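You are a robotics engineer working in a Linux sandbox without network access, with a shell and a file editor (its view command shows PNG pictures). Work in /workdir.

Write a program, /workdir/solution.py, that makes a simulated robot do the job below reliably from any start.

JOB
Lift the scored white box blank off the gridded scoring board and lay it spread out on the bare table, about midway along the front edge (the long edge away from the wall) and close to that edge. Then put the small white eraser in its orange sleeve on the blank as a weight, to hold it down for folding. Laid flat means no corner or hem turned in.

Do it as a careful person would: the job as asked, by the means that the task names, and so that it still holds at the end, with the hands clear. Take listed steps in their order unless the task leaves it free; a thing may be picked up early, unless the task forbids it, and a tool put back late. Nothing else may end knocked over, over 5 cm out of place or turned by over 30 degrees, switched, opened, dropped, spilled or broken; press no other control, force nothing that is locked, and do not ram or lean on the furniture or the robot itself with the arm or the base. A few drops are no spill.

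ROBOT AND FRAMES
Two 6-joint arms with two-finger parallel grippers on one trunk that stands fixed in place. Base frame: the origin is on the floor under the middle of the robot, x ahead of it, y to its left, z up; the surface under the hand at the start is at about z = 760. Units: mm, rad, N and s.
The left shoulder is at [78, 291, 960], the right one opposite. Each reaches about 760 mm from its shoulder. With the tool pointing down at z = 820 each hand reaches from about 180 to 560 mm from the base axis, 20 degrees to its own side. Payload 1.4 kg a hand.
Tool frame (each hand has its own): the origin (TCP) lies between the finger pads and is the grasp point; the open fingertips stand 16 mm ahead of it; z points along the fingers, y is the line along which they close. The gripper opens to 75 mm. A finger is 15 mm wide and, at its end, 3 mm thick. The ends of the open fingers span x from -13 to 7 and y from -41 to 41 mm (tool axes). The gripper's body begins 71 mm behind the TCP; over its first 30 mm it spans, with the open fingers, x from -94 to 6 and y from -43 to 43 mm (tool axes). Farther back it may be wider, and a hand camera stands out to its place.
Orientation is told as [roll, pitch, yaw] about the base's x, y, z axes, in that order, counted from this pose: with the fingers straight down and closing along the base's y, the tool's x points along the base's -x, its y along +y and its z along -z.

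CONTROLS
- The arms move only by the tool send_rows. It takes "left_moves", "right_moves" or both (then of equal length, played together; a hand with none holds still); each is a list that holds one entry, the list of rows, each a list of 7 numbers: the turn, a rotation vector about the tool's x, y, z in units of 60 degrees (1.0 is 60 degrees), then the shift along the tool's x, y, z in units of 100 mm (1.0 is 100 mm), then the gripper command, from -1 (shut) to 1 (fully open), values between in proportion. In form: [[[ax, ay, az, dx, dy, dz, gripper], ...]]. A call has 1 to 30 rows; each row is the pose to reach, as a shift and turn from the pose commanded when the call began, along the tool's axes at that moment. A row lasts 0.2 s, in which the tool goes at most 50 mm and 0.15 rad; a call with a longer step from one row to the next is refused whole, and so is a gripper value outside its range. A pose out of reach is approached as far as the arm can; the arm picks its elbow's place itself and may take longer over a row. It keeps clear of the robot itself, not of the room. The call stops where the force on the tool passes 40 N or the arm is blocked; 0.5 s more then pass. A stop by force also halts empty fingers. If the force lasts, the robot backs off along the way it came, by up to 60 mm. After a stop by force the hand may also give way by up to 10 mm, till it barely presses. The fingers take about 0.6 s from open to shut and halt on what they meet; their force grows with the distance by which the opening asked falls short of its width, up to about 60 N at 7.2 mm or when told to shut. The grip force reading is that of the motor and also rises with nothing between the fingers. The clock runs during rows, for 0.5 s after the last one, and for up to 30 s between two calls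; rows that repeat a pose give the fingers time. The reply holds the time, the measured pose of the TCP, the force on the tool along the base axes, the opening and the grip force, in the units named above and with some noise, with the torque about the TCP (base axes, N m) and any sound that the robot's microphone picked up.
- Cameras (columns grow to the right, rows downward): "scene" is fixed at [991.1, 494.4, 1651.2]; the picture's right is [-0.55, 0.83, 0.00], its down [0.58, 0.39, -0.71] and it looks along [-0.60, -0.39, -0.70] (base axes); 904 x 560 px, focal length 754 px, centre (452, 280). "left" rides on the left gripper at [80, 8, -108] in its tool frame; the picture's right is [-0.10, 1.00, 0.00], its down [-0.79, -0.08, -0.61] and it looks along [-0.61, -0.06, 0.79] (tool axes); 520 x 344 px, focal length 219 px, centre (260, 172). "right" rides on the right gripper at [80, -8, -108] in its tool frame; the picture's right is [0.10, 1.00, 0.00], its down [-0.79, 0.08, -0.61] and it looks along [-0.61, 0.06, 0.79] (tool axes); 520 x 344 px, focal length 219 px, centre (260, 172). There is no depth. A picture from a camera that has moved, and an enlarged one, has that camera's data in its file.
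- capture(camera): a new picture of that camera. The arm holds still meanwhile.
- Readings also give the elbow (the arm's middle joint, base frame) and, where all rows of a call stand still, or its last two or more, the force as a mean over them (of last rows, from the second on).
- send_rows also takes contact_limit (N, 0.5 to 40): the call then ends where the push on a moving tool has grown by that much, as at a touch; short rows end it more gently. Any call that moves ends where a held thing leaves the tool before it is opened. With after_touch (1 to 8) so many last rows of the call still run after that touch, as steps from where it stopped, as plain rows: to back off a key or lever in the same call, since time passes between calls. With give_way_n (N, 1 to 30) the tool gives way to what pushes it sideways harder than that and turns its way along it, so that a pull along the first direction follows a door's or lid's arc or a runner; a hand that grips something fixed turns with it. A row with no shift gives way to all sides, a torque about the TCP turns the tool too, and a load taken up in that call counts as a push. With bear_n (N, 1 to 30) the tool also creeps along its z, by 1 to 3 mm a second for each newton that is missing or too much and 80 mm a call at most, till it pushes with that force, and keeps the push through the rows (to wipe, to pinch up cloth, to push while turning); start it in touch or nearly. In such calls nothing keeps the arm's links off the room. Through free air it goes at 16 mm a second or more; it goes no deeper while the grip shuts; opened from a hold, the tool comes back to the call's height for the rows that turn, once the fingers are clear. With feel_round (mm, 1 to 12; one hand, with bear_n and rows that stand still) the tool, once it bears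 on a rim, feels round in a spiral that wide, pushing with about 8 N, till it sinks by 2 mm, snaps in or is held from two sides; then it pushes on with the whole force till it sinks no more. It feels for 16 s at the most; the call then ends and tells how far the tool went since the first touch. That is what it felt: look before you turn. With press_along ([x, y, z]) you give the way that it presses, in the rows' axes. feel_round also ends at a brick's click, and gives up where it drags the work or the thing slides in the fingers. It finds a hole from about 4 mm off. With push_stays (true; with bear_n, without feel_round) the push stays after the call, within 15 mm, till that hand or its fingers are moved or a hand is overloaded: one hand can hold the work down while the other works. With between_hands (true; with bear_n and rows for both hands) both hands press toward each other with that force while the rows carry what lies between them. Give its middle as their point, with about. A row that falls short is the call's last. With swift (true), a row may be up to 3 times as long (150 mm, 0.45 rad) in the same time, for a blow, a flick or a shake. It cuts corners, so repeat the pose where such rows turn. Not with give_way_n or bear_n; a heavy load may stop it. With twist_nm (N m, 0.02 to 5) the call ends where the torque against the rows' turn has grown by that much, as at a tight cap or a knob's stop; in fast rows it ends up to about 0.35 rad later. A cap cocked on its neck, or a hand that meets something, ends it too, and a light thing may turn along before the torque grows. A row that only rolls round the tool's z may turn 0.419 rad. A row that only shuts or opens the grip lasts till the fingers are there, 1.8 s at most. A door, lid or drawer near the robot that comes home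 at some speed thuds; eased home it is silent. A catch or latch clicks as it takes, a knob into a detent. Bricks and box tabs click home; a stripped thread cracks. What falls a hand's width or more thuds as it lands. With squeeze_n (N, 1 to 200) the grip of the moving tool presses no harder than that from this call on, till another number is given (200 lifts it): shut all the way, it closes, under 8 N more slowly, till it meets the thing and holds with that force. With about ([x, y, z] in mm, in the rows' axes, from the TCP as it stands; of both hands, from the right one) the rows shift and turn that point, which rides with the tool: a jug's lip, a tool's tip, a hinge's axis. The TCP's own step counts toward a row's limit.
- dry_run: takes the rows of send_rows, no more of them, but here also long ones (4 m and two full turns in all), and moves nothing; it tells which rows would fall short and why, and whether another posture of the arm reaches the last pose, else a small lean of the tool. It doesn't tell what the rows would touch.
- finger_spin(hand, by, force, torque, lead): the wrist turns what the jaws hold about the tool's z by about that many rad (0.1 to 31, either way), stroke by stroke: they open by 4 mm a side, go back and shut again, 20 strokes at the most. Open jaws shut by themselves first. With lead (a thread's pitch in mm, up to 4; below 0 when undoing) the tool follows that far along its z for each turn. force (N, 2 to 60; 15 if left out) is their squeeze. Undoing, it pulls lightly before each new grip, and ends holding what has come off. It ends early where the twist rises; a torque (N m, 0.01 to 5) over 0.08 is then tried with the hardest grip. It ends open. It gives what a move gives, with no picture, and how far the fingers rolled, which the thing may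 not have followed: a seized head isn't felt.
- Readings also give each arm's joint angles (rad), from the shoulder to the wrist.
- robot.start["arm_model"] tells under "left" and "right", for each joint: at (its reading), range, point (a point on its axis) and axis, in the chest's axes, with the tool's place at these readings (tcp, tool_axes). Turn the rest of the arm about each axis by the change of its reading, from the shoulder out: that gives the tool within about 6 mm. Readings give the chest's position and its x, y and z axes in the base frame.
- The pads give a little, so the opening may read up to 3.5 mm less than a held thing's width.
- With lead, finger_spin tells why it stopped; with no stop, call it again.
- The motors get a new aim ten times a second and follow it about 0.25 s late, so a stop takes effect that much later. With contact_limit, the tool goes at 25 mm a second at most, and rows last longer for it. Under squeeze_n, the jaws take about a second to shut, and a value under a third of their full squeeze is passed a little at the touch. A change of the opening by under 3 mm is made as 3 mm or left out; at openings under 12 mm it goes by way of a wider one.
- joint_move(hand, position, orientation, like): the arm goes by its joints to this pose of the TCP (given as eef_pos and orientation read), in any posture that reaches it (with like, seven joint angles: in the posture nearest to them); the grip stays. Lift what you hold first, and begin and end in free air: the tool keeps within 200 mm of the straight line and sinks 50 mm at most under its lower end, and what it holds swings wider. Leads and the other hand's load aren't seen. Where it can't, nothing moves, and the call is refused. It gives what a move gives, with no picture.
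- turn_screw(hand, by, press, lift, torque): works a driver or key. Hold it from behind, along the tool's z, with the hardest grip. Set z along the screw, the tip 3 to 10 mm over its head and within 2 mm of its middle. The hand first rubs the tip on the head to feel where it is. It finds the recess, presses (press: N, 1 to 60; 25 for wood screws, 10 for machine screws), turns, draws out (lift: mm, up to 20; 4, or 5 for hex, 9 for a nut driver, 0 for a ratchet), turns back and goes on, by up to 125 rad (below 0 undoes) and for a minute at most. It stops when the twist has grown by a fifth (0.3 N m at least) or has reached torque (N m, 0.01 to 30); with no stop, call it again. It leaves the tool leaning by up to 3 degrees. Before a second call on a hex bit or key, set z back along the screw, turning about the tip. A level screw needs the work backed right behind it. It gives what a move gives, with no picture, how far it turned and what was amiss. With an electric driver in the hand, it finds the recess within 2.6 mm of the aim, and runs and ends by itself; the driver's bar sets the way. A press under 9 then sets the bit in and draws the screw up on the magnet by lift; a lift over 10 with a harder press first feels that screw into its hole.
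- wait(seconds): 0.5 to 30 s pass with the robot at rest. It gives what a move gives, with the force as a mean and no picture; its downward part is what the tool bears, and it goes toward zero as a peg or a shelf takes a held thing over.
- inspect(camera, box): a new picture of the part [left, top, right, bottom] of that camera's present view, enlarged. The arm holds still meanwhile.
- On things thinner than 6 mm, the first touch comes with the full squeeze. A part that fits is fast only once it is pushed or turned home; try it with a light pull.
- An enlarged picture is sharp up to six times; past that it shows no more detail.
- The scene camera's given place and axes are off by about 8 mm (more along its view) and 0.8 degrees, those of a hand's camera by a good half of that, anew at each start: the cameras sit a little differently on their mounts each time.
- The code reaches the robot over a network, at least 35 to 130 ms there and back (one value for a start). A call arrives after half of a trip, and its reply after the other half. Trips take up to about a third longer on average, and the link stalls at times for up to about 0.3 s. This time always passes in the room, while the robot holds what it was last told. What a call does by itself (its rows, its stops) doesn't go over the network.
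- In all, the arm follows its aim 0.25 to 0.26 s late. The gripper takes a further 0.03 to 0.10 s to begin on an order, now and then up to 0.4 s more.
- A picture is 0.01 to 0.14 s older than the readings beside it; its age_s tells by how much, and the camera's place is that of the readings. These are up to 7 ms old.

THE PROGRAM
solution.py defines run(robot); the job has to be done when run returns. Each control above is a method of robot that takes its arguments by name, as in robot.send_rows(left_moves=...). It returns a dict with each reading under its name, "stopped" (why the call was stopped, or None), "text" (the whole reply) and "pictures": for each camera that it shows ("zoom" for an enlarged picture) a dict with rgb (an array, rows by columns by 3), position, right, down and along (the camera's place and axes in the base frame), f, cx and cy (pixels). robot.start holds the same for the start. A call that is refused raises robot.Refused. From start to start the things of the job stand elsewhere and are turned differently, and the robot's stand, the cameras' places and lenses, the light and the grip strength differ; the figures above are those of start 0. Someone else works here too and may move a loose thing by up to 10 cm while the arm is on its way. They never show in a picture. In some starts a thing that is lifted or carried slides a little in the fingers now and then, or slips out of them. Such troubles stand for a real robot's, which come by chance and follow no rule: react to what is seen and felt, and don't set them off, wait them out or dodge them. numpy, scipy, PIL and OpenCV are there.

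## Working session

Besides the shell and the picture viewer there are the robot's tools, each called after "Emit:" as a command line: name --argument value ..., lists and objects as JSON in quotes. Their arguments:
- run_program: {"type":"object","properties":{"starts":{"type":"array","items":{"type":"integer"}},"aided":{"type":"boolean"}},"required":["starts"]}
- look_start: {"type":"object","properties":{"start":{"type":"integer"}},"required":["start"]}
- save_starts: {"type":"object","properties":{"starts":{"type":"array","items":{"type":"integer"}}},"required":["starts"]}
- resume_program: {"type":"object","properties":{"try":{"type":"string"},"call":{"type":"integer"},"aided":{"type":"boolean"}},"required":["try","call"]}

Start 0 reads:
time: 0.0
left_eef_pos: [294.9, 155.9, 1006.6]
left_orientation: [-0.007, -0.002, 0.0]
left_ft_force: [-0.3, -0.5, 0.8]
left_torque: [-0.02, 0.01, 0.05]
left_grip_width: 75.1
left_grasp_force: 0.2
left_joint angles: [0.473, 0.161, 0.0, 1.546, 1.431, 1.566, 0.475]
left_elbow: [114.9, 272.1, 1221.0]
right_eef_pos: [318.6, -102.1, 971.1]
right_orientation: [-0.002, -0.009, 0.002]
right_ft_force: [0.0, 0.4, 0.2]
right_torque: [-0.03, 0.02, -0.04]
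right_grip_width: 75.1
right_grasp_force: 0.1
right_joint angles: [0.583, 0.34, 0.0, 1.459, 1.337, 1.576, 0.581]
right_elbow: [150.0, -240.9, 1209.0]
chest position: [0.1, -0.0, 959.9]
chest axes: [[1.0, -0.0002, 0.0], [0.0002, 1.0, 0.0], [0.0, 0.0, 1.0]]
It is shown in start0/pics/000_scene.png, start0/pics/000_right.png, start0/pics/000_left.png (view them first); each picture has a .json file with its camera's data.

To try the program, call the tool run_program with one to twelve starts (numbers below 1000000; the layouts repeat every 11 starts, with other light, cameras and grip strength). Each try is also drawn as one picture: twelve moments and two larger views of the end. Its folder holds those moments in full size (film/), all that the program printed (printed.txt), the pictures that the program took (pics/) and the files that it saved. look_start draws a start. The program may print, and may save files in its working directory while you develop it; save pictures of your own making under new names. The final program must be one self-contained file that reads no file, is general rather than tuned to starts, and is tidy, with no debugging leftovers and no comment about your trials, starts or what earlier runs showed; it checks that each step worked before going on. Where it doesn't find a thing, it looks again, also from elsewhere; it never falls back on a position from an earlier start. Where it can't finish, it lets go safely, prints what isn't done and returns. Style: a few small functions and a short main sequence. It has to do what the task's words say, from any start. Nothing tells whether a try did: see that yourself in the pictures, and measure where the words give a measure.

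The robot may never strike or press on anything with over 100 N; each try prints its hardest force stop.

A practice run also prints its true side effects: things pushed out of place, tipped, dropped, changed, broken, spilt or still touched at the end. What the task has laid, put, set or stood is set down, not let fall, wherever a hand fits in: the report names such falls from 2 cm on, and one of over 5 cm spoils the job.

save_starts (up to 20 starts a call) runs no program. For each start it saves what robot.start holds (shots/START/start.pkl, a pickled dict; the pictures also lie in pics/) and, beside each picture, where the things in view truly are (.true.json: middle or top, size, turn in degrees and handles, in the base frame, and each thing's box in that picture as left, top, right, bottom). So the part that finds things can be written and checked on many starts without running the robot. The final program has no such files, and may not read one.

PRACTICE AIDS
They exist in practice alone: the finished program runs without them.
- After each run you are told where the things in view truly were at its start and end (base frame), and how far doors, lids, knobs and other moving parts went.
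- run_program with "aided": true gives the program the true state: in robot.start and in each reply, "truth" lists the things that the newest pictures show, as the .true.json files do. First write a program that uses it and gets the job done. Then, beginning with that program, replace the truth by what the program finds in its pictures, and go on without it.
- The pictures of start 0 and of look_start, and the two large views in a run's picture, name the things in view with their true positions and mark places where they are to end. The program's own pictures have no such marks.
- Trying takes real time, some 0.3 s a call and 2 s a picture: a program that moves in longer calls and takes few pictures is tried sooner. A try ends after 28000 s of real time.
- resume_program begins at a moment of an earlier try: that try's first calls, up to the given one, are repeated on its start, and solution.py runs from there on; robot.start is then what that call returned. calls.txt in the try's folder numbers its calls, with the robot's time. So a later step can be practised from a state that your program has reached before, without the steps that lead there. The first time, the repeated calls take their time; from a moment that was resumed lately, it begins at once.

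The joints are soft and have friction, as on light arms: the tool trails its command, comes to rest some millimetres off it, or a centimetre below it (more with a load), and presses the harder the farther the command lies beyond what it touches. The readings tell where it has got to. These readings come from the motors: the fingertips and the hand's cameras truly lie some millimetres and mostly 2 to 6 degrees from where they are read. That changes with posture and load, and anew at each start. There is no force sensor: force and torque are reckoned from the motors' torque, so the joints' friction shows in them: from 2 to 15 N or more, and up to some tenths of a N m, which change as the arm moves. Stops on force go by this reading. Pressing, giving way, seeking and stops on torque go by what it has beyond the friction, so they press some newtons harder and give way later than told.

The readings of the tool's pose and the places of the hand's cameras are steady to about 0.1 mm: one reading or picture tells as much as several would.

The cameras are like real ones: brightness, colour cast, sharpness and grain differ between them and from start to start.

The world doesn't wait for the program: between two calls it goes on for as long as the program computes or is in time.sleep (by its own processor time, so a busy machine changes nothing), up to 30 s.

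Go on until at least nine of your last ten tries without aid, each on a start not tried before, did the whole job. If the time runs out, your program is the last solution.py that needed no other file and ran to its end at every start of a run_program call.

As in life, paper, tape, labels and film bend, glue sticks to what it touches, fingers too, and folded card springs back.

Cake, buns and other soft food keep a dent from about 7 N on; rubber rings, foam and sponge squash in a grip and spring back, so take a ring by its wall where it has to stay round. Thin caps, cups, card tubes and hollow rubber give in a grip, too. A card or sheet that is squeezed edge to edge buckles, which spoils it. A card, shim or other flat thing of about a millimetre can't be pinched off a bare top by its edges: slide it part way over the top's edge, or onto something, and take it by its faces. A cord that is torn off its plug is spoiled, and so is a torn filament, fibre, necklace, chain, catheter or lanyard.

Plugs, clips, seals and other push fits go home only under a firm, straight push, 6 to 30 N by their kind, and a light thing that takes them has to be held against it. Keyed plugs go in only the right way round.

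```bash
cd /workdir; ls -laR . | head -50; cat start0/pics/*.json; nproc; free -g; python3 -V
```

```text
.:
total 16
drwxr-xr-x  4 agent agent 4096 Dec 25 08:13 .
drwxr-xr-x 22 root  root  4096 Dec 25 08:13 ..
drwxr-xr-x  2 agent agent 4096 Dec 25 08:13 pics
drwxr-xr-x  3 agent agent 4096 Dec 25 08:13 start0

./pics:
total 8
drwxr-xr-x 2 agent agent 4096 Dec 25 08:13 .
drwxr-xr-x 4 agent agent 4096 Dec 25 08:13 ..

./start0:
total 12
drwxr-xr-x 3 agent agent 4096 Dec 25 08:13 .
drwxr-xr-x 4 agent agent 4096 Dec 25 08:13 ..
drwxr-xr-x 2 agent agent 4096 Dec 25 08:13 pics

./start0/pics:
total 1364
drwxr-xr-x 2 agent agent   4096 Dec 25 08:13 .
drwxr-xr-x 3 agent agent   4096 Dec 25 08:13 ..
-rw-r--r-- 1 agent agent    197 Jan  1  1970 000_left.json
-rw-r--r-- 1 agent agent 220854 Jan  1  1970 000_left.png
-rw-r--r-- 1 agent agent    198 Jan  1  1970 000_right.json
-rw-r--r-- 1 agent agent 243869 Jan  1  1970 000_right.png
-rw-r--r-- 1 agent agent    191 Jan  1  1970 000_scene.json
-rw-r--r-- 1 agent agent 908945 Jan  1  1970 000_scene.png
{"position": [215.1, 163.4, 1114.2], "right": [0.0975, 0.9952, -0.0088], "down": [0.7861, -0.0716, 0.614], "along": [0.6104, -0.0668, -0.7893], "f": 219.4, "cx": 260.0, "cy": 172.0, "age_s": 0.019}{"position": [237.6, -109.4, 1077.7], "right": [-0.0983, 0.9951, -0.0041], "down": [0.7822, 0.0799, 0.6178], "along": [0.6152, 0.0575, -0.7863], "f": 219.4, "cx": 260.0, "cy": 172.0, "age_s": 0.046}{"position": [991.1, 494.4, 1651.2], "right": [-0.5503, 0.835, 0.0], "down": [0.5845, 0.3852, -0.7141], "along": [-0.5963, -0.393, -0.7], "f": 754.3, "cx": 452.0, "cy": 280.0, "age_s": 0.101}2
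               total        used        free      shared  buff/cache   available
Mem:               3           0           3           0           0           3
Swap:              0           0           0
Python 3.13.15
```

View /workdir/start0/pics/000_scene.png

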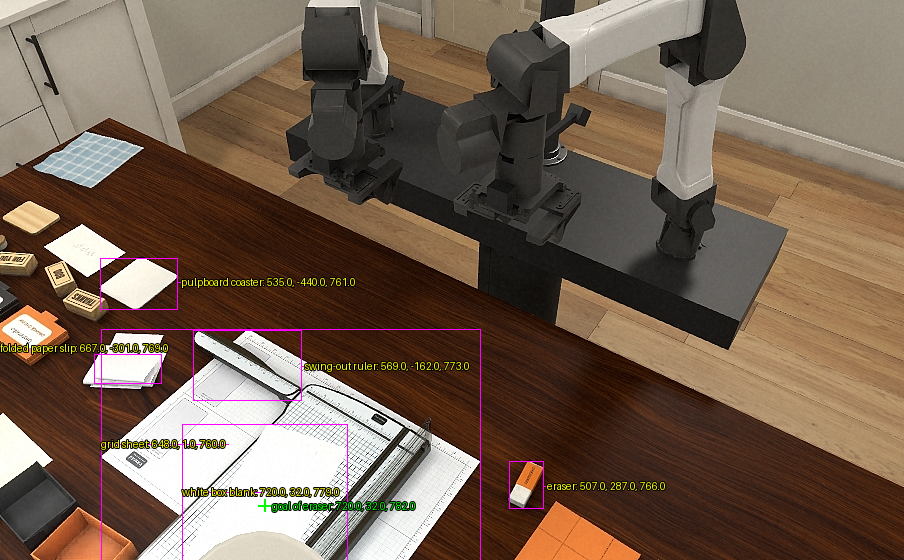

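View /workdir/start0/pics/000_right.png

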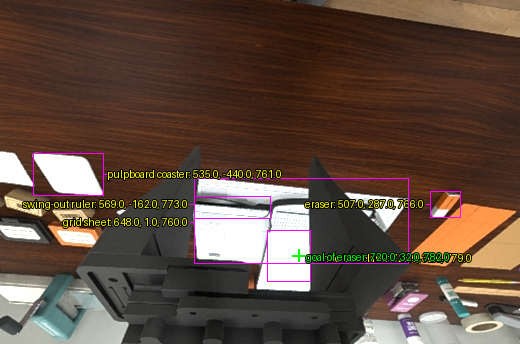

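View /workdir/start0/pics/000_left.png

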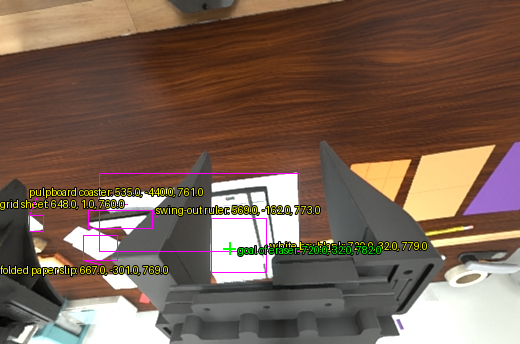

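Emit:
save_starts --starts '[0,1,2,3,4,5,6,7,8,9,10]'

```text
shots/0: start.pkl, pics/000_scene.true.json, pics/000_right.true.json, pics/000_left.true.json
shots/1: start.pkl, pics/000_scene.true.json, pics/000_right.true.json, pics/000_left.true.json
shots/2: start.pkl, pics/000_scene.true.json, pics/000_right.true.json, pics/000_left.true.json
shots/3: start.pkl, pics/000_scene.true.json, pics/000_right.true.json, pics/000_left.true.json
shots/4: start.pkl, pics/000_scene.true.json, pics/000_right.true.json, pics/000_left.true.json
shots/5: start.pkl, pics/000_scene.true.json, pics/000_right.true.json, pics/000_left.true.json
shots/6: start.pkl, pics/000_scene.true.json, pics/000_right.true.json, pics/000_left.true.json
shots/7: start.pkl, pics/000_scene.true.json, pics/000_right.true.json, pics/000_left.true.json
shots/8: start.pkl, pics/000_scene.true.json, pics/000_right.true.json, pics/000_left.true.json
shots/9: start.pkl, pics/000_scene.true.json, pics/000_right.true.json, pics/000_left.true.json
shots/10: start.pkl, pics/000_scene.true.json, pics/000_right.true.json, pics/000_left.true.json
```

```bash
cd /workdir; ls -R shots/0; cat shots/0/pics/*.true.json; python3 -c "
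import pickle
s=pickle.load(open('shots/0/start.pkl','rb'))
for k,v in s.items():
    if k!='pictures': print(k,':',v)
    else:
        for c,p in v.items(): print(c,{a:(b if a!='rgb' else b.shape) for a,b in p.items()})
"; pip list 2>/dev/null
```

```text
shots/0:
pics
start.pkl

shots/0/pics:
000_left.json
000_left.png
000_left.true.json
000_right.json
000_right.png
000_right.true.json
000_scene.json
000_scene.png
000_scene.true.json
{"time_s": 0.0, "things": [{"name": "white box blank", "centre": [720.0, 32.0, 779.0], "corners": [[839.0, 0.0, 779.0], [810.0, 117.0, 779.0], [600.0, 64.0, 779.0], [630.0, -52.0, 779.0]], "top_z": 780.0, "own_corners": [[600.0, 64.0, 779.0], [630.0, -52.0, 779.0], [839.0, 0.0, 779.0], [810.0, 117.0, 779.0]], "lies_open": 1.0, "box": [211, 218, 266, 272]}, {"name": "table front strip", "top": [355.0, 0.0, 760.0], "size": [1100.0, 240.0], "yaw": -90.0}, {"name": "eraser", "centre": [507.0, 287.0, 766.0], "size": [62.0, 22.0, 12.0], "yaw": 5.0, "tilt": 0, "foot_top_z": [760.0, 772.0]}, {"name": "swing-out ruler", "centre": [569.0, -162.0, 773.0], "handles": [[570.0, -208.0, 773.0]], "moves": "turns", "axis": [0.0, 0.0, 1.0], "pivot": [571.0, -75.0, 770.0], "now": 0.0, "shut_open": [88.0, 0.0], "box": [88, 210, 152, 228]}, {"name": "grid sheet", "centre": [648.0, 1.0, 760.0], "corners": [[788.0, -215.0, 760.0], [788.0, 217.0, 760.0], [508.0, 217.0, 760.0], [508.0, -215.0, 760.0]], "top_z": 760.0, "own_corners": [[508.0, 217.0, 760.0], [508.0, -215.0, 760.0], [788.0, -215.0, 760.0], [788.0, 217.0, 760.0]], "lies_open": 1.0, "box": [99, 173, 299, 251]}, {"name": "folded paper slip", "centre": [667.0, -301.0, 769.0], "corners": [[710.0, -321.0, 774.0], [675.0, -255.0, 774.0], [624.0, -282.0, 762.0], [659.0, -348.0, 762.0]], "top_z": 778.0, "own_corners":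 [[624.0, -282.0, 762.0], [659.0, -348.0, 762.0], [661.0, -347.0, 763.0], [626.0, -281.0, 763.0]], "lies_open": 0.52, "box": [83, 235, 117, 260]}, {"name": "pulpboard coaster", "centre": [535.0, -440.0, 761.0], "size": [93.0, 93.0, 2.0], "yaw": -88.0, "tilt": 0, "foot_top_z": [760.0, 762.0], "box": [29, 215, 43, 231]}]}{"time_s": 0.0, "things": [{"name": "white box blank", "centre": [720.0, 32.0, 779.0], "corners": [[839.0, 0.0, 779.0], [810.0, 117.0, 779.0], [600.0, 64.0, 779.0], [630.0, -52.0, 779.0]], "top_z": 780.0, "own_corners": [[600.0, 64.0, 779.0], [630.0, -52.0, 779.0], [839.0, 0.0, 779.0], [810.0, 117.0, 779.0]], "lies_open": 1.0, "box": [267, 230, 310, 281]}, {"name": "table front strip", "top": [355.0, 0.0, 760.0], "size": [1100.0, 240.0], "yaw": -90.0}, {"name": "eraser", "centre": [507.0, 287.0, 766.0], "size": [62.0, 22.0, 12.0], "yaw": 5.0, "tilt": 0, "foot_top_z": [760.0, 772.0], "box": [430, 191, 460, 217]}, {"name": "swing-out ruler", "centre": [569.0, -162.0, 773.0], "handles": [[570.0, -208.0, 773.0]], "moves": "turns", "axis": [0.0, 0.0, 1.0], "pivot": [571.0, -75.0, 770.0], "now": 0.0, "shut_open": [88.0, 0.0], "box": [194, 196, 270, 218]}, {"name": "grid sheet", "centre": [648.0, 1.0, 760.0], "corners": [[788.0, -215.0, 760.0], [788.0, 217.0, 760.0], [508.0, 217.0, 760.0], [508.0, -215.0, 760.0]], "top_z": 760.0, "own_corners": [[508.0, 217.0, 760.0], [508.0, -215.0, 760.0], [788.0, -215.0, 760.0], [788.0, 217.0, 760.0]], "lies_open": 1.0, "box": [194, 178, 408, 263]}, {"name": "folded paper slip", "centre": [667.0, -301.0, 769.0], "corners": [[710.0, -321.0, 774.0], [675.0, -255.0, 774.0], [624.0, -282.0, 762.0], [659.0, -348.0, 762.0]], "top_z": 778.0, "own_corners": [[624.0, -282.0, 762.0], [659.0, -348.0, 762.0], [661.0, -347.0, 763.0], [626.0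, -281.0, 763.0]], "lies_open": 0.52}, {"name": "pulpboard coaster", "centre": [535.0, -440.0, 761.0], "size": [93.0, 93.0, 2.0], "yaw": -88.0, "tilt": 0, "foot_top_z": [760.0, 762.0], "box": [33, 153, 103, 195]}]}{"time_s": 0.0, "things": [{"name": "white box blank", "centre": [720.0, 32.0, 779.0], "corners": [[839.0, 0.0, 779.0], [810.0, 117.0, 779.0], [600.0, 64.0, 779.0], [630.0, -52.0, 779.0]], "top_z": 780.0, "own_corners": [[600.0, 64.0, 779.0], [630.0, -52.0, 779.0], [839.0, 0.0, 779.0], [810.0, 117.0, 779.0]], "lies_open": 1.0, "box": [182, 424, 347, 560]}, {"name": "table front strip", "top": [355.0, 0.0, 760.0], "size": [1100.0, 240.0], "yaw": -90.0}, {"name": "eraser", "centre": [507.0, 287.0, 766.0], "size": [62.0, 22.0, 12.0], "yaw": 5.0, "tilt": 0, "foot_top_z": [760.0, 772.0], "box": [509, 461, 543, 508]}, {"name": "swing-out ruler", "centre": [569.0, -162.0, 773.0], "handles": [[570.0, -208.0, 773.0]], "moves": "turns", "axis": [0.0, 0.0, 1.0], "pivot": [571.0, -75.0, 770.0], "now": 0.0, "shut_open": [88.0, 0.0], "box": [193, 330, 301, 400]}, {"name": "grid sheet", "centre": [648.0, 1.0, 760.0], "corners": [[788.0, -215.0, 760.0], [788.0, 217.0, 760.0], [508.0, 217.0, 760.0], [508.0, -215.0, 760.0]], "top_z": 760.0, "own_corners": [[508.0, 217.0, 760.0], [508.0, -215.0, 760.0], [788.0, -215.0, 760.0], [788.0, 217.0, 760.0]], "lies_open": 1.0, "box": [101, 329, 480, 560]}, {"name": "folded paper slip", "centre": [667.0, -301.0, 769.0], "corners": [[710.0, -321.0, 774.0], [675.0, -255.0, 774.0], [624.0, -282.0, 762.0], [659.0, -348.0, 762.0]], "top_z": 778.0, "own_corners": [[624.0, -282.0, 762.0], [659.0, -348.0, 762.0], [661.0, -347.0, 763.0], [626.0, -281.0, 763.0]], "lies_open": 0.52, "box": [94, 354, 161, 383]}, {"name": "pulpboard coaster", "centre":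 [535.0, -440.0, 761.0], "size": [93.0, 93.0, 2.0], "yaw": -88.0, "tilt": 0, "foot_top_z": [760.0, 762.0], "box": [100, 258, 177, 309]}]}stopped : None
text : time: 0.0
left_eef_pos: [294.9, 155.9, 1006.6]
left_orientation: [-0.007, -0.002, 0.0]
left_ft_force: [-0.3, -0.5, 0.8]
left_torque: [-0.02, 0.01, 0.05]
left_grip_width: 75.1
left_grasp_force: 0.2
left_joint angles: [0.473, 0.161, 0.0, 1.546, 1.431, 1.566, 0.475]
left_elbow: [114.9, 272.1, 1221.0]
right_eef_pos: [318.6, -102.1, 971.1]
right_orientation: [-0.002, -0.009, 0.002]
right_ft_force: [0.0, 0.4, 0.2]
right_torque: [-0.03, 0.02, -0.04]
right_grip_width: 75.1
right_grasp_force: 0.1
right_joint angles: [0.583, 0.34, 0.0, 1.459, 1.337, 1.576, 0.581]
right_elbow: [150.0, -240.9, 1209.0]
chest position: [0.1, -0.0, 959.9]
chest axes: [[1.0, -0.0002, 0.0], [0.0002, 1.0, 0.0], [0.0, 0.0, 1.0]]
time : 0.0
left_eef_pos : [294.9, 155.9, 1006.6]
left_orientation : [-0.007, -0.002, 0.0]
left_ft_force : [-0.3, -0.5, 0.8]
left_torque : [-0.02, 0.01, 0.05]
left_grip_width : 75.1
left_grasp_force : 0.2
left_joint angles : [0.473, 0.161, 0.0, 1.546, 1.431, 1.566, 0.475]
left_elbow : [114.9, 272.1, 1221.0]
right_eef_pos : [318.6, -102.1, 971.1]
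right_orientation : [-0.002, -0.009, 0.002]
right_ft_force : [0.0, 0.4, 0.2]
right_torque : [-0.03, 0.02, -0.04]
right_grip_width : 75.1
right_grasp_force : 0.1
right_joint angles : [0.583, 0.34, 0.0, 1.459, 1.337, 1.576, 0.581]
right_elbow : [150.0, -240.9, 1209.0]
chest position : [0.1, -0.0, 959.9]
chest axes : [[1.0, -0.0002, 0.0], [0.0002, 1.0, 0.0], [0.0, 0.0, 1.0]]
scene {'position': array([ 991.1,  494.4, 1651.2]), 'right': array([-0.5503,  0.835 ,  0.    ]), 'down': array([ 0.5845,  0.3852, -0.7141]), 'along': array([-0.5963, -0.393 , -0.7   ]), 'f': 754.3, 'cx': 452.0, 'cy': 280.0, 'age_s': 0.101, 'rgb': (560, 904, 3)}
right {'position': array([ 237.6, -109.4, 1077.7]), 'right': array([-0.0983,  0.9951, -0.0041]), 'down': array([0.7822, 0.0799, 0.6178]), 'along': array([ 0.6152,  0.0575, -0.7863]), 'f': 219.4, 'cx': 260.0, 'cy': 172.0, 'age_s': 0.046, 'rgb': (344, 520, 3)}
left {'position': array([ 215.1,  163.4, 1114.2]), 'right': array([ 0.0975,  0.9952, -0.0088]), 'down': array([ 0.7861, -0.0716,  0.614 ]), 'along': array([ 0.6104, -0.0668, -0.7893]), 'f': 219.4, 'cx': 260.0, 'cy': 172.0, 'age_s': 0.019, 'rgb': (344, 520, 3)}
arm_model : {'left': {'at': [0.47351, 0.1597, 0.0, 1.54619, 1.43082, 1.56469, 0.47456], 'range': [[-2.58309, 3.01942], [-1.53589, 2.05949], [0.0, 0.0], [0.03491, 3.05433], [-1.53589, 1.53589], [0.03491, 3.10669], [-2.05949, 2.05949]], 'point': [[60.0, 300.0, -40.9], [77.8, 290.9, 0.0], [77.8, 290.9, 0.0], [115.2, 271.7, 260.6], [338.4, 157.3, 287.1], [373.9, 139.1, 213.3], [338.8, 156.9, 177.8]], 'axis': [[0.0, 0.0, -1.0], [0.4561, 0.8899, 0.0], [0.0, 0.0, 0.0], [0.4561, 0.8899, 0.0], [0.4561, 0.8899, 0.0], [0.8899, -0.4561, 0.0048], [-0.0015, 0.0076, 1.0]], 'slides': [False, False, False, False, False, False, False], 'tcp': [295.0, 155.9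, 46.7], 'tool_axes': [[-1.0, -0.001, -0.0015], [-0.001, 1.0, -0.0076], [0.0015, -0.0076, -1.0]]}, 'right': {'at': [0.58224, 0.34016, 0.0, 1.45927, 1.3364, 1.57673, 0.58067], 'range': [[-2.58309, 3.01942], [-1.53589, 2.05949], [0.0, 0.0], [0.03491, 3.05433], [-1.53589, 1.53589], [0.03491, 3.10669], [-2.05949, 2.05949]], 'point': [[60.0, -300.0, -40.9], [76.7, -289.0, 0.0], [76.7, -289.0, 0.0], [150.3, -240.6, 248.9], [360.9, -101.9, 251.8], [394.3, -79.9, 178.0], [361.6, -101.7, 142.5]], 'axis': [[0.0, 0.0, 1.0], [-0.5499, 0.8353, 0.0], [0.0, 0.0, 0.0], [-0.5499, 0.8353, 0.0], [-0.5499, 0.8353, 0.0], [-0.8352, -0.5499, -0.0056], [0.008, -0.0018, -1.0]], 'slides': [False, False, False, False, False, False, False], 'tcp': [318.6, -102.0, 11.1], 'tool_axes': [[-1.0, -0.0015, -0.008], [-0.0015, 1.0, -0.0019], [0.008, -0.0018, -1.0]]}}
```

View /workdir/shots/0/pics/000_scene.png

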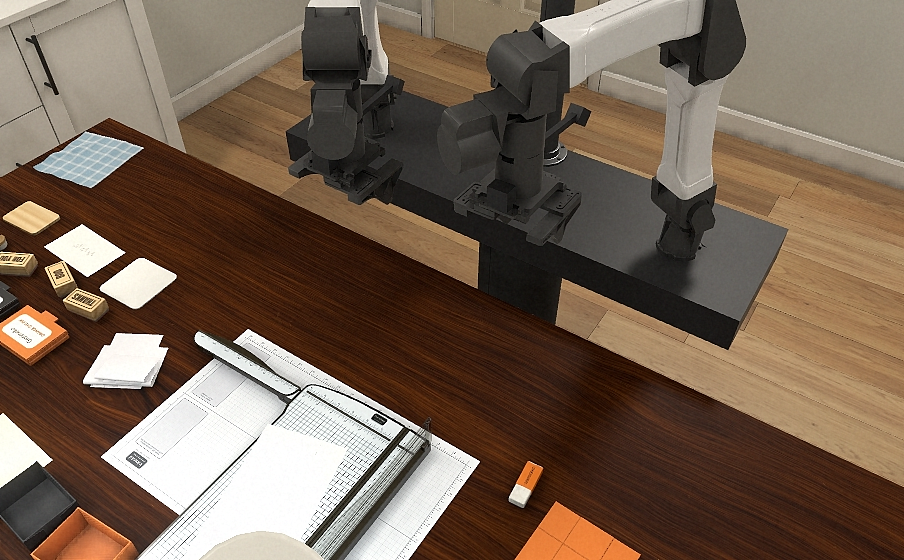

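```bash
cd /workdir; python3 -c "
import json,pickle,numpy as np
from PIL import Image
for i in range(11):
    t=json.load(open(f'shots/{i}/pics/000_scene.true.json'))
    s=pickle.load(open(f'shots/{i}/start.pkl','rb'))
    print('---',i,s['left_eef_pos'],s['right_eef_pos'],s['chest position'],s['pictures']['scene']['position'],s['pictures']['scene']['f'],s['pictures']['left']['f'])
    for th in t['things']:
        print('  ',{k:v for k,v in th.items() if k not in('own_corners','box','handles','axis','moves')})
ims=[Image.open(f'shots/{i}/pics/000_scene.png') for i in range(11)]
for k in range(3):
    W=Image.new('RGB',(1808,1120))
    for j,im in enumerate(ims[k*4:k*4+4]): W.paste(im,((j%2)*904,(j//2)*560))
    W.save(f'/tmp/m{k}.png')
"
```

```text
--- 0 [294.9, 155.9, 1006.6] [318.6, -102.1, 971.1] [0.1, -0.0, 959.9] [ 991.1  494.4 1651.2] 754.3 219.4
   {'name': 'white box blank', 'centre': [720.0, 32.0, 779.0], 'corners': [[839.0, 0.0, 779.0], [810.0, 117.0, 779.0], [600.0, 64.0, 779.0], [630.0, -52.0, 779.0]], 'top_z': 780.0, 'lies_open': 1.0}
   {'name': 'table front strip', 'top': [355.0, 0.0, 760.0], 'size': [1100.0, 240.0], 'yaw': -90.0}
   {'name': 'eraser', 'centre': [507.0, 287.0, 766.0], 'size': [62.0, 22.0, 12.0], 'yaw': 5.0, 'tilt': 0, 'foot_top_z': [760.0, 772.0]}
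   {'name': 'swing-out ruler', 'centre': [569.0, -162.0, 773.0], 'pivot': [571.0, -75.0, 770.0], 'now': 0.0, 'shut_open': [88.0, 0.0]}
   {'name': 'grid sheet', 'centre': [648.0, 1.0, 760.0], 'corners': [[788.0, -215.0, 760.0], [788.0, 217.0, 760.0], [508.0, 217.0, 760.0], [508.0, -215.0, 760.0]], 'top_z': 760.0, 'lies_open': 1.0}
   {'name': 'folded paper slip', 'centre': [667.0, -301.0, 769.0], 'corners': [[710.0, -321.0, 774.0], [675.0, -255.0, 774.0], [624.0, -282.0, 762.0], [659.0, -348.0, 762.0]], 'top_z': 778.0, 'lies_open': 0.52}
   {'name': 'pulpboard coaster', 'centre': [535.0, -440.0, 761.0], 'size': [93.0, 93.0, 2.0], 'yaw': -88.0, 'tilt': 0, 'foot_top_z': [760.0, 762.0]}
--- 1 [331.3, 216.3, 971.0] [266.8, -62.1, 970.8] [0.0, 0.1, 960.0] [ 709.3  778.9 1564.5] 628.4 219.4
   {'name': 'white box blank', 'centre': [720.0, 32.0, 779.0], 'corners': [[839.0, 0.0, 779.0], [810.0, 117.0, 779.0], [600.0, 64.0, 779.0], [630.0, -52.0, 779.0]], 'top_z': 780.0, 'lies_open': 1.0}
   {'name': 'table front strip', 'top': [355.0, 0.0, 760.0], 'size': [1100.0, 240.0], 'yaw': -90.0}
   {'name': 'eraser', 'centre': [500.0, 288.0, 766.0], 'size': [62.0, 22.0, 12.0], 'yaw': -35.0, 'tilt': 0, 'foot_top_z': [760.0, 772.0]}
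   {'name': 'swing-out ruler', 'centre': [569.0, -162.0, 773.0], 'pivot': [571.0, -75.0, 770.0], 'now': 0.0, 'shut_open': [88.0, 0.0]}
   {'name': 'orange box blank', 'centre': [615.0, 385.0, 760.0], 'corners': [[726.0, 439.0, 761.0], [510.0, 451.0, 761.0], [504.0, 330.0, 761.0], [720.0, 319.0, 761.0]], 'top_z': 761.0, 'lies_open': 1.0}
   {'name': 'clear guide rail', 'centre': [717.0, 148.0, 813.0], 'pivot': [559.0, 150.0, 784.0], 'now': 91.0, 'shut_open': [0.0, 92.0]}
   {'name': 'grid sheet', 'centre': [648.0, 1.0, 760.0], 'corners': [[788.0, -215.0, 760.0], [788.0, 217.0, 760.0], [508.0, 217.0, 760.0], [508.0, -215.0, 760.0]], 'top_z': 760.0, 'lies_open': 1.0}
--- 2 [313.6, 239.4, 970.2] [265.7, -65.4, 970.4] [0.0, 0.1, 960.1] [ 157.1  863.  1500.5] 547.4 219.4
   {'name': 'white box blank', 'centre': [620.0, 32.0, 779.0], 'corners': [[739.0, 0.0, 779.0], [710.0, 117.0, 779.0], [500.0, 64.0, 779.0], [530.0, -52.0, 779.0]], 'top_z': 780.0, 'lies_open': 1.0}
   {'name': 'table front strip', 'top': [255.0, 0.0, 760.0], 'size': [1100.0, 240.0], 'yaw': -90.0}
   {'name': 'eraser', 'centre': [385.0, 333.0, 766.0], 'size': [62.0, 22.0, 12.0], 'yaw': 98.0, 'tilt': 0, 'foot_top_z': [760.0, 772.0]}
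   {'name': 'swing-out ruler', 'centre': [469.0, -162.0, 773.0], 'pivot': [471.0, -75.0, 770.0], 'now': 0.0, 'shut_open': [88.0, 0.0]}
   {'name': 'orange box blank', 'centre': [515.0, 385.0, 760.0], 'corners': [[626.0, 439.0, 761.0], [410.0, 451.0, 761.0], [404.0, 330.0, 761.0], [620.0, 319.0, 761.0]], 'top_z': 761.0, 'lies_open': 1.0}
   {'name': 'clear guide rail', 'centre': [617.0, 148.0, 813.0], 'pivot': [459.0, 150.0, 784.0], 'now': 91.0, 'shut_open': [0.0, 92.0]}
   {'name': 'grid sheet', 'centre': [548.0, 1.0, 760.0], 'corners': [[688.0, -215.0, 760.0], [688.0, 217.0, 760.0], [408.0, 217.0, 760.0], [408.0, -215.0, 760.0]], 'top_z': 760.0, 'lies_open': 1.0}
   {'name': 'scoring board', 'centre': [616.0, 33.0, 774.0], 'size': [240.0, 377.0, 28.0], 'yaw': -90.0, 'tilt': 0, 'foot_top_z': [760.0, 788.0]}
   {'name': 'scored card base', 'centre': [510.0, 545.0, 760.0], 'corners': [[620.0, 479.0, 761.0], [616.0, 618.0, 761.0], [400.0, 611.0, 761.0], [405.0, 471.0, 761.0]], 'top_z': 761.0, 'lies_open': 1.0}
   {'name': 'folded paper slip', 'centre': [567.0, -301.0, 769.0], 'corners': [[610.0, -321.0, 774.0], [575.0, -255.0, 774.0], [524.0, -282.0, 762.0], [559.0, -348.0, 762.0]], 'top_z': 778.0, 'lies_open': 0.52}
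   {'name': 'folded scrap paper', 'centre': [563.0, -312.0, 763.0], 'corners': [[622.0, -335.0, 765.0], [571.0, -249.0, 765.0], [504.0, -289.0, 760.0], [556.0, -375.0, 760.0]], 'top_z': 769.0, 'lies_open': 0.51}
   {'name': 'paper offcut', 'centre': [555.0, -321.0, 760.0], 'corners': [[619.0, -326.0, 760.0], [581.0, -262.0, 760.0], [491.0, -316.0, 760.0], [529.0, -380.0, 760.0]], 'top_z': 760.0, 'lies_open': 1.0}
--- 3 [346.7, 258.7, 970.8] [266.5, -61.1, 970.7] [0.1, -0.3, 959.9] [ 899.5 -659.4 1542.5] 619.1 219.4
   {'name': 'white box blank', 'centre': [670.0, 32.0, 779.0], 'corners': [[789.0, 0.0, 779.0], [760.0, 117.0, 779.0], [550.0, 64.0, 779.0], [580.0, -52.0, 779.0]], 'top_z': 780.0, 'lies_open': 1.0}
   {'name': 'table front strip', 'top': [305.0, 0.0, 760.0], 'size': [1100.0, 240.0], 'yaw': -90.0}
   {'name': 'eraser', 'centre': [499.0, 259.0, 766.0], 'size': [62.0, 22.0, 12.0], 'yaw': -134.0, 'tilt': 0, 'foot_top_z': [760.0, 772.0]}
   {'name': 'orange box blank', 'centre': [565.0, 385.0, 760.0], 'corners': [[676.0, 439.0, 761.0], [460.0, 451.0, 761.0], [454.0, 330.0, 761.0], [670.0, 319.0, 761.0]], 'top_z': 761.0, 'lies_open': 1.0}
   {'name': 'swing-out ruler', 'centre': [519.0, -162.0, 773.0], 'pivot': [521.0, -75.0, 770.0], 'now': 0.0, 'shut_open': [88.0, 0.0]}
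   {'name': 'clear guide rail', 'centre': [667.0, 148.0, 813.0], 'pivot': [509.0, 150.0, 784.0], 'now': 91.0, 'shut_open': [0.0, 92.0]}
   {'name': 'grid sheet', 'centre': [598.0, 1.0, 760.0], 'corners': [[738.0, -215.0, 760.0], [738.0, 217.0, 760.0], [458.0, 217.0, 760.0], [458.0, -215.0, 760.0]], 'top_z': 760.0, 'lies_open': 1.0}
   {'name': 'scored card base', 'centre': [560.0, 545.0, 760.0], 'corners': [[670.0, 479.0, 761.0], [666.0, 618.0, 761.0], [450.0, 611.0, 761.0], [455.0, 471.0, 761.0]], 'top_z': 761.0, 'lies_open': 1.0}
   {'name': 'scoring board', 'centre': [666.0, 33.0, 774.0], 'size': [240.0, 377.0, 28.0], 'yaw': -90.0, 'tilt': 0, 'foot_top_z': [760.0, 788.0]}
--- 4 [314.9, 237.9, 1011.8] [264.4, -69.3, 991.4] [-0.1, 0.1, 959.9] [ 798.  -769.4 1484.8] 567.9 219.4
   {'name': 'white box blank', 'centre': [670.0, 32.0, 779.0], 'corners': [[789.0, 0.0, 779.0], [760.0, 117.0, 779.0], [550.0, 64.0, 779.0], [580.0, -52.0, 779.0]], 'top_z': 780.0, 'lies_open': 1.0}
   {'name': 'table front strip', 'top': [305.0, 0.0, 760.0], 'size': [1100.0, 240.0], 'yaw': -90.0}
   {'name': 'eraser', 'centre': [522.0, 287.0, 766.0], 'size': [62.0, 22.0, 12.0], 'yaw': -174.0, 'tilt': 0, 'foot_top_z': [760.0, 772.0]}
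   {'name': 'swing-out ruler', 'centre': [519.0, -162.0, 773.0], 'pivot': [521.0, -75.0, 770.0], 'now': 0.0, 'shut_open': [88.0, 0.0]}
   {'name': 'orange box blank', 'centre': [565.0, 385.0, 760.0], 'corners': [[676.0, 439.0, 761.0], [460.0, 451.0, 761.0], [454.0, 330.0, 761.0], [670.0, 319.0, 761.0]], 'top_z': 761.0, 'lies_open': 1.0}
   {'name': 'clear guide rail', 'centre': [667.0, 148.0, 813.0], 'pivot': [509.0, 150.0, 784.0], 'now': 91.0, 'shut_open': [0.0, 92.0]}
   {'name': 'grid sheet', 'centre': [598.0, 1.0, 760.0], 'corners': [[738.0, -215.0, 760.0], [738.0, 217.0, 760.0], [458.0, 217.0, 760.0], [458.0, -215.0, 760.0]], 'top_z': 760.0, 'lies_open': 1.0}
--- 5 [336.4, 209.0, 970.5] [269.2, -49.9, 999.2] [-0.0, -0.0, 960.0] [ 883.3  693.  1519.1] 769.3 219.4
   {'name': 'white box blank', 'centre': [670.0, 32.0, 779.0], 'corners': [[789.0, 0.0, 779.0], [760.0, 117.0, 779.0], [550.0, 64.0, 779.0], [580.0, -52.0, 779.0]], 'top_z': 780.0, 'lies_open': 1.0}
   {'name': 'table front strip', 'top': [305.0, 0.0, 760.0], 'size': [1100.0, 240.0], 'yaw': -90.0}
   {'name': 'eraser', 'centre': [469.0, 290.0, 766.0], 'size': [62.0, 22.0, 12.0], 'yaw': -2.0, 'tilt': 0, 'foot_top_z': [760.0, 772.0]}
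   {'name': 'swing-out ruler', 'centre': [519.0, -162.0, 773.0], 'pivot': [521.0, -75.0, 770.0], 'now': 0.0, 'shut_open': [88.0, 0.0]}
   {'name': 'orange box blank', 'centre': [565.0, 385.0, 760.0], 'corners': [[676.0, 439.0, 761.0], [460.0, 451.0, 761.0], [454.0, 330.0, 761.0], [670.0, 319.0, 761.0]], 'top_z': 761.0, 'lies_open': 1.0}
   {'name': 'clear guide rail', 'centre': [667.0, 148.0, 813.0], 'pivot': [509.0, 150.0, 784.0], 'now': 91.0, 'shut_open': [0.0, 92.0]}
   {'name': 'grid sheet', 'centre': [598.0, 1.0, 760.0], 'corners': [[738.0, -215.0, 760.0], [738.0, 217.0, 760.0], [458.0, 217.0, 760.0], [458.0, -215.0, 760.0]], 'top_z': 760.0, 'lies_open': 1.0}
   {'name': 'scoring board', 'centre': [666.0, 33.0, 774.0], 'size': [240.0, 377.0, 28.0], 'yaw': -90.0, 'tilt': 0, 'foot_top_z': [760.0, 788.0]}
--- 6 [325.7, 222.4, 969.9] [271.6, -32.3, 970.3] [-0.2, 0.1, 960.0] [-403.5  971.5 1650.3] 769.3 219.4
   {'name': 'white box blank', 'centre': [670.0, 82.0, 779.0], 'corners': [[789.0, 50.0, 779.0], [760.0, 167.0, 779.0], [550.0, 114.0, 779.0], [580.0, -2.0, 779.0]], 'top_z': 780.0, 'lies_open': 1.0}
   {'name': 'table front strip', 'top': [305.0, 50.0, 760.0], 'size': [1100.0, 240.0], 'yaw': -90.0}
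   {'name': 'eraser', 'centre': [445.0, 313.0, 766.0], 'size': [62.0, 22.0, 12.0], 'yaw': 37.0, 'tilt': 0, 'foot_top_z': [760.0, 772.0]}
   {'name': 'swing-out ruler', 'centre': [519.0, -112.0, 773.0], 'pivot': [521.0, -25.0, 770.0], 'now': 0.0, 'shut_open': [88.0, 0.0]}
   {'name': 'clear guide rail', 'centre': [667.0, 198.0, 813.0], 'pivot': [509.0, 200.0, 784.0], 'now': 91.0, 'shut_open': [0.0, 92.0]}
   {'name': 'orange box blank', 'centre': [565.0, 435.0, 760.0], 'corners': [[676.0, 489.0, 761.0], [460.0, 501.0, 761.0], [454.0, 380.0, 761.0], [670.0, 369.0, 761.0]], 'top_z': 761.0, 'lies_open': 1.0}
   {'name': 'grid sheet', 'centre': [598.0, 51.0, 760.0], 'corners': [[738.0, -165.0, 760.0], [738.0, 267.0, 760.0], [458.0, 267.0, 760.0], [458.0, -165.0, 760.0]], 'top_z': 760.0, 'lies_open': 1.0}
   {'name': 'scoring board', 'centre': [666.0, 83.0, 774.0], 'size': [240.0, 377.0, 28.0], 'yaw': -90.0, 'tilt': 0, 'foot_top_z': [760.0, 788.0]}
--- 7 [341.7, 195.7, 970.6] [267.6, -57.8, 1009.4] [0.1, -0.1, 959.9] [ 839.8  762.7 1465.6] 769.3 219.4
   {'name': 'white box blank', 'centre': [670.0, 32.0, 779.0], 'corners': [[789.0, 0.0, 779.0], [760.0, 117.0, 779.0], [550.0, 64.0, 779.0], [580.0, -52.0, 779.0]], 'top_z': 780.0, 'lies_open': 1.0}
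   {'name': 'table front strip', 'top': [305.0, 0.0, 760.0], 'size': [1100.0, 240.0], 'yaw': -90.0}
   {'name': 'eraser', 'centre': [630.0, 246.0, 766.0], 'size': [62.0, 22.0, 12.0], 'yaw': -32.0, 'tilt': 0, 'foot_top_z': [760.0, 772.0]}
   {'name': 'swing-out ruler', 'centre': [519.0, -162.0, 773.0], 'pivot': [521.0, -75.0, 770.0], 'now': 0.0, 'shut_open': [88.0, 0.0]}
   {'name': 'orange box blank', 'centre': [565.0, 385.0, 760.0], 'corners': [[676.0, 439.0, 761.0], [460.0, 451.0, 761.0], [454.0, 330.0, 761.0], [670.0, 319.0, 761.0]], 'top_z': 761.0, 'lies_open': 1.0}
   {'name': 'clear guide rail', 'centre': [667.0, 148.0, 813.0], 'pivot': [509.0, 150.0, 784.0], 'now': 91.0, 'shut_open': [0.0, 92.0]}
   {'name': 'grid sheet', 'centre': [598.0, 1.0, 760.0], 'corners': [[738.0, -215.0, 760.0], [738.0, 217.0, 760.0], [458.0, 217.0, 760.0], [458.0, -215.0, 760.0]], 'top_z': 760.0, 'lies_open': 1.0}
   {'name': 'scoring board', 'centre': [666.0, 33.0, 774.0], 'size': [240.0, 377.0, 28.0], 'yaw': -90.0, 'tilt': 0, 'foot_top_z': [760.0, 788.0]}
--- 8 [311.2, 244.0, 970.2] [268.2, -52.4, 970.5] [-0.0, -0.1, 960.1] [1001.2 -294.3 1720.4] 731.4 219.4
   {'name': 'white box blank', 'centre': [720.0, 83.0, 779.0], 'corners': [[839.0, 51.0, 779.0], [810.0, 168.0, 779.0], [600.0, 115.0, 779.0], [630.0, -2.0, 779.0]], 'top_z': 780.0, 'lies_open': 1.0}
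   {'name': 'table front strip', 'top': [355.0, 50.0, 760.0], 'size': [1100.0, 240.0], 'yaw': -90.0}
   {'name': 'eraser', 'centre': [557.0, 342.0, 766.0], 'size': [62.0, 22.0, 12.0], 'yaw': 169.0, 'tilt': 0, 'foot_top_z': [760.0, 772.0]}
   {'name': 'swing-out ruler', 'centre': [569.0, -112.0, 773.0], 'pivot': [571.0, -25.0, 770.0], 'now': 0.0, 'shut_open': [88.0, 0.0]}
   {'name': 'orange box blank', 'centre': [615.0, 435.0, 760.0], 'corners': [[726.0, 490.0, 761.0], [510.0, 501.0, 761.0], [504.0, 380.0, 761.0], [720.0, 369.0, 761.0]], 'top_z': 761.0, 'lies_open': 1.0}
   {'name': 'clear guide rail', 'centre': [717.0, 199.0, 813.0], 'pivot': [559.0, 200.0, 784.0], 'now': 91.0, 'shut_open': [0.0, 92.0]}
   {'name': 'grid sheet', 'centre': [648.0, 51.0, 760.0], 'corners': [[788.0, -165.0, 760.0], [788.0, 267.0, 760.0], [508.0, 267.0, 760.0], [508.0, -165.0, 760.0]], 'top_z': 760.0, 'lies_open': 1.0}
--- 9 [293.8, 158.3, 1015.5] [321.9, -89.7, 970.9] [-0.0, 0.1, 960.1] [ 842.3  607.2 1636.1] 707.5 219.4
   {'name': 'white box blank', 'centre': [670.0, 32.0, 779.0], 'corners': [[789.0, 0.0, 779.0], [760.0, 117.0, 779.0], [550.0, 64.0, 779.0], [580.0, -52.0, 779.0]], 'top_z': 780.0, 'lies_open': 1.0}
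   {'name': 'table front strip', 'top': [305.0, 0.0, 760.0], 'size': [1100.0, 240.0], 'yaw': -90.0}
   {'name': 'eraser', 'centre': [517.0, 282.0, 766.0], 'size': [62.0, 22.0, 12.0], 'yaw': -162.0, 'tilt': 0, 'foot_top_z': [760.0, 772.0]}
   {'name': 'swing-out ruler', 'centre': [519.0, -162.0, 773.0], 'pivot': [521.0, -75.0, 770.0], 'now': 0.0, 'shut_open': [88.0, 0.0]}
   {'name': 'grid sheet', 'centre': [598.0, 1.0, 760.0], 'corners': [[738.0, -215.0, 760.0], [738.0, 217.0, 760.0], [458.0, 217.0, 760.0], [458.0, -215.0, 760.0]], 'top_z': 760.0, 'lies_open': 1.0}
   {'name': 'folded paper slip', 'centre': [617.0, -301.0, 769.0], 'corners': [[660.0, -321.0, 774.0], [625.0, -255.0, 774.0], [574.0, -282.0, 762.0], [609.0, -348.0, 762.0]], 'top_z': 778.0, 'lies_open': 0.52}
   {'name': 'scoring board', 'centre': [666.0, 33.0, 774.0], 'size': [240.0, 377.0, 28.0], 'yaw': -90.0, 'tilt': 0, 'foot_top_z': [760.0, 788.0]}
   {'name': 'clear guide rail', 'centre': [667.0, 148.0, 813.0], 'pivot': [509.0, 150.0, 784.0], 'now': 91.0, 'shut_open': [0.0, 92.0]}
   {'name': 'folded scrap paper', 'centre': [613.0, -312.0, 763.0], 'corners': [[672.0, -335.0, 765.0], [621.0, -249.0, 765.0], [554.0, -289.0, 760.0], [606.0, -375.0, 760.0]], 'top_z': 769.0, 'lies_open': 0.51}
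   {'name': 'paper offcut', 'centre': [605.0, -321.0, 760.0], 'corners': [[669.0, -326.0, 760.0], [631.0, -262.0, 760.0], [541.0, -316.0, 760.0], [579.0, -380.0, 760.0]], 'top_z': 760.0, 'lies_open': 1.0}
   {'name': 'orange box blank', 'centre': [565.0, 385.0, 760.0], 'corners': [[676.0, 439.0, 761.0], [460.0, 451.0, 761.0], [454.0, 330.0, 761.0], [670.0, 319.0, 761.0]], 'top_z': 761.0, 'lies_open': 1.0}
   {'name': 'pulpboard coaster', 'centre': [485.0, -440.0, 761.0], 'size': [93.0, 93.0, 2.0], 'yaw': -88.0, 'tilt': 0, 'foot_top_z': [760.0, 762.0]}
--- 10 [329.5, 218.7, 970.7] [264.6, -70.0, 1010.0] [-0.0, 0.0, 960.0] [ 781.3 -670.4 1618.3] 560.0 219.4
   {'name': 'white box blank', 'centre': [670.0, 32.0, 779.0], 'corners': [[789.0, 0.0, 779.0], [760.0, 117.0, 779.0], [550.0, 64.0, 779.0], [580.0, -52.0, 779.0]], 'top_z': 780.0, 'lies_open': 1.0}
   {'name': 'table front strip', 'top': [305.0, 0.0, 760.0], 'size': [1100.0, 240.0], 'yaw': -90.0}
   {'name': 'eraser', 'centre': [505.0, 262.0, 766.0], 'size': [62.0, 22.0, 12.0], 'yaw': -21.0, 'tilt': 0, 'foot_top_z': [760.0, 772.0]}
   {'name': 'orange box blank', 'centre': [565.0, 385.0, 760.0], 'corners': [[676.0, 439.0, 761.0], [460.0, 451.0, 761.0], [454.0, 330.0, 761.0], [670.0, 319.0, 761.0]], 'top_z': 761.0, 'lies_open': 1.0}
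   {'name': 'swing-out ruler', 'centre': [519.0, -162.0, 773.0], 'pivot': [521.0, -75.0, 770.0], 'now': 0.0, 'shut_open': [88.0, 0.0]}
   {'name': 'clear guide rail', 'centre': [667.0, 148.0, 813.0], 'pivot': [509.0, 150.0, 784.0], 'now': 91.0, 'shut_open': [0.0, 92.0]}
   {'name': 'grid sheet', 'centre': [598.0, 1.0, 760.0], 'corners': [[738.0, -215.0, 760.0], [738.0, 217.0, 760.0], [458.0, 217.0, 760.0], [458.0, -215.0, 760.0]], 'top_z': 760.0, 'lies_open': 1.0}
   {'name': 'scoring board', 'centre': [666.0, 33.0, 774.0], 'size': [240.0, 377.0, 28.0], 'yaw': -90.0, 'tilt': 0, 'foot_top_z': [760.0, 788.0]}
   {'name': 'scored card base', 'centre': [560.0, 545.0, 760.0], 'corners': [[670.0, 479.0, 761.0], [666.0, 618.0, 761.0], [450.0, 611.0, 761.0], [455.0, 471.0, 761.0]], 'top_z': 761.0, 'lies_open': 1.0}
```

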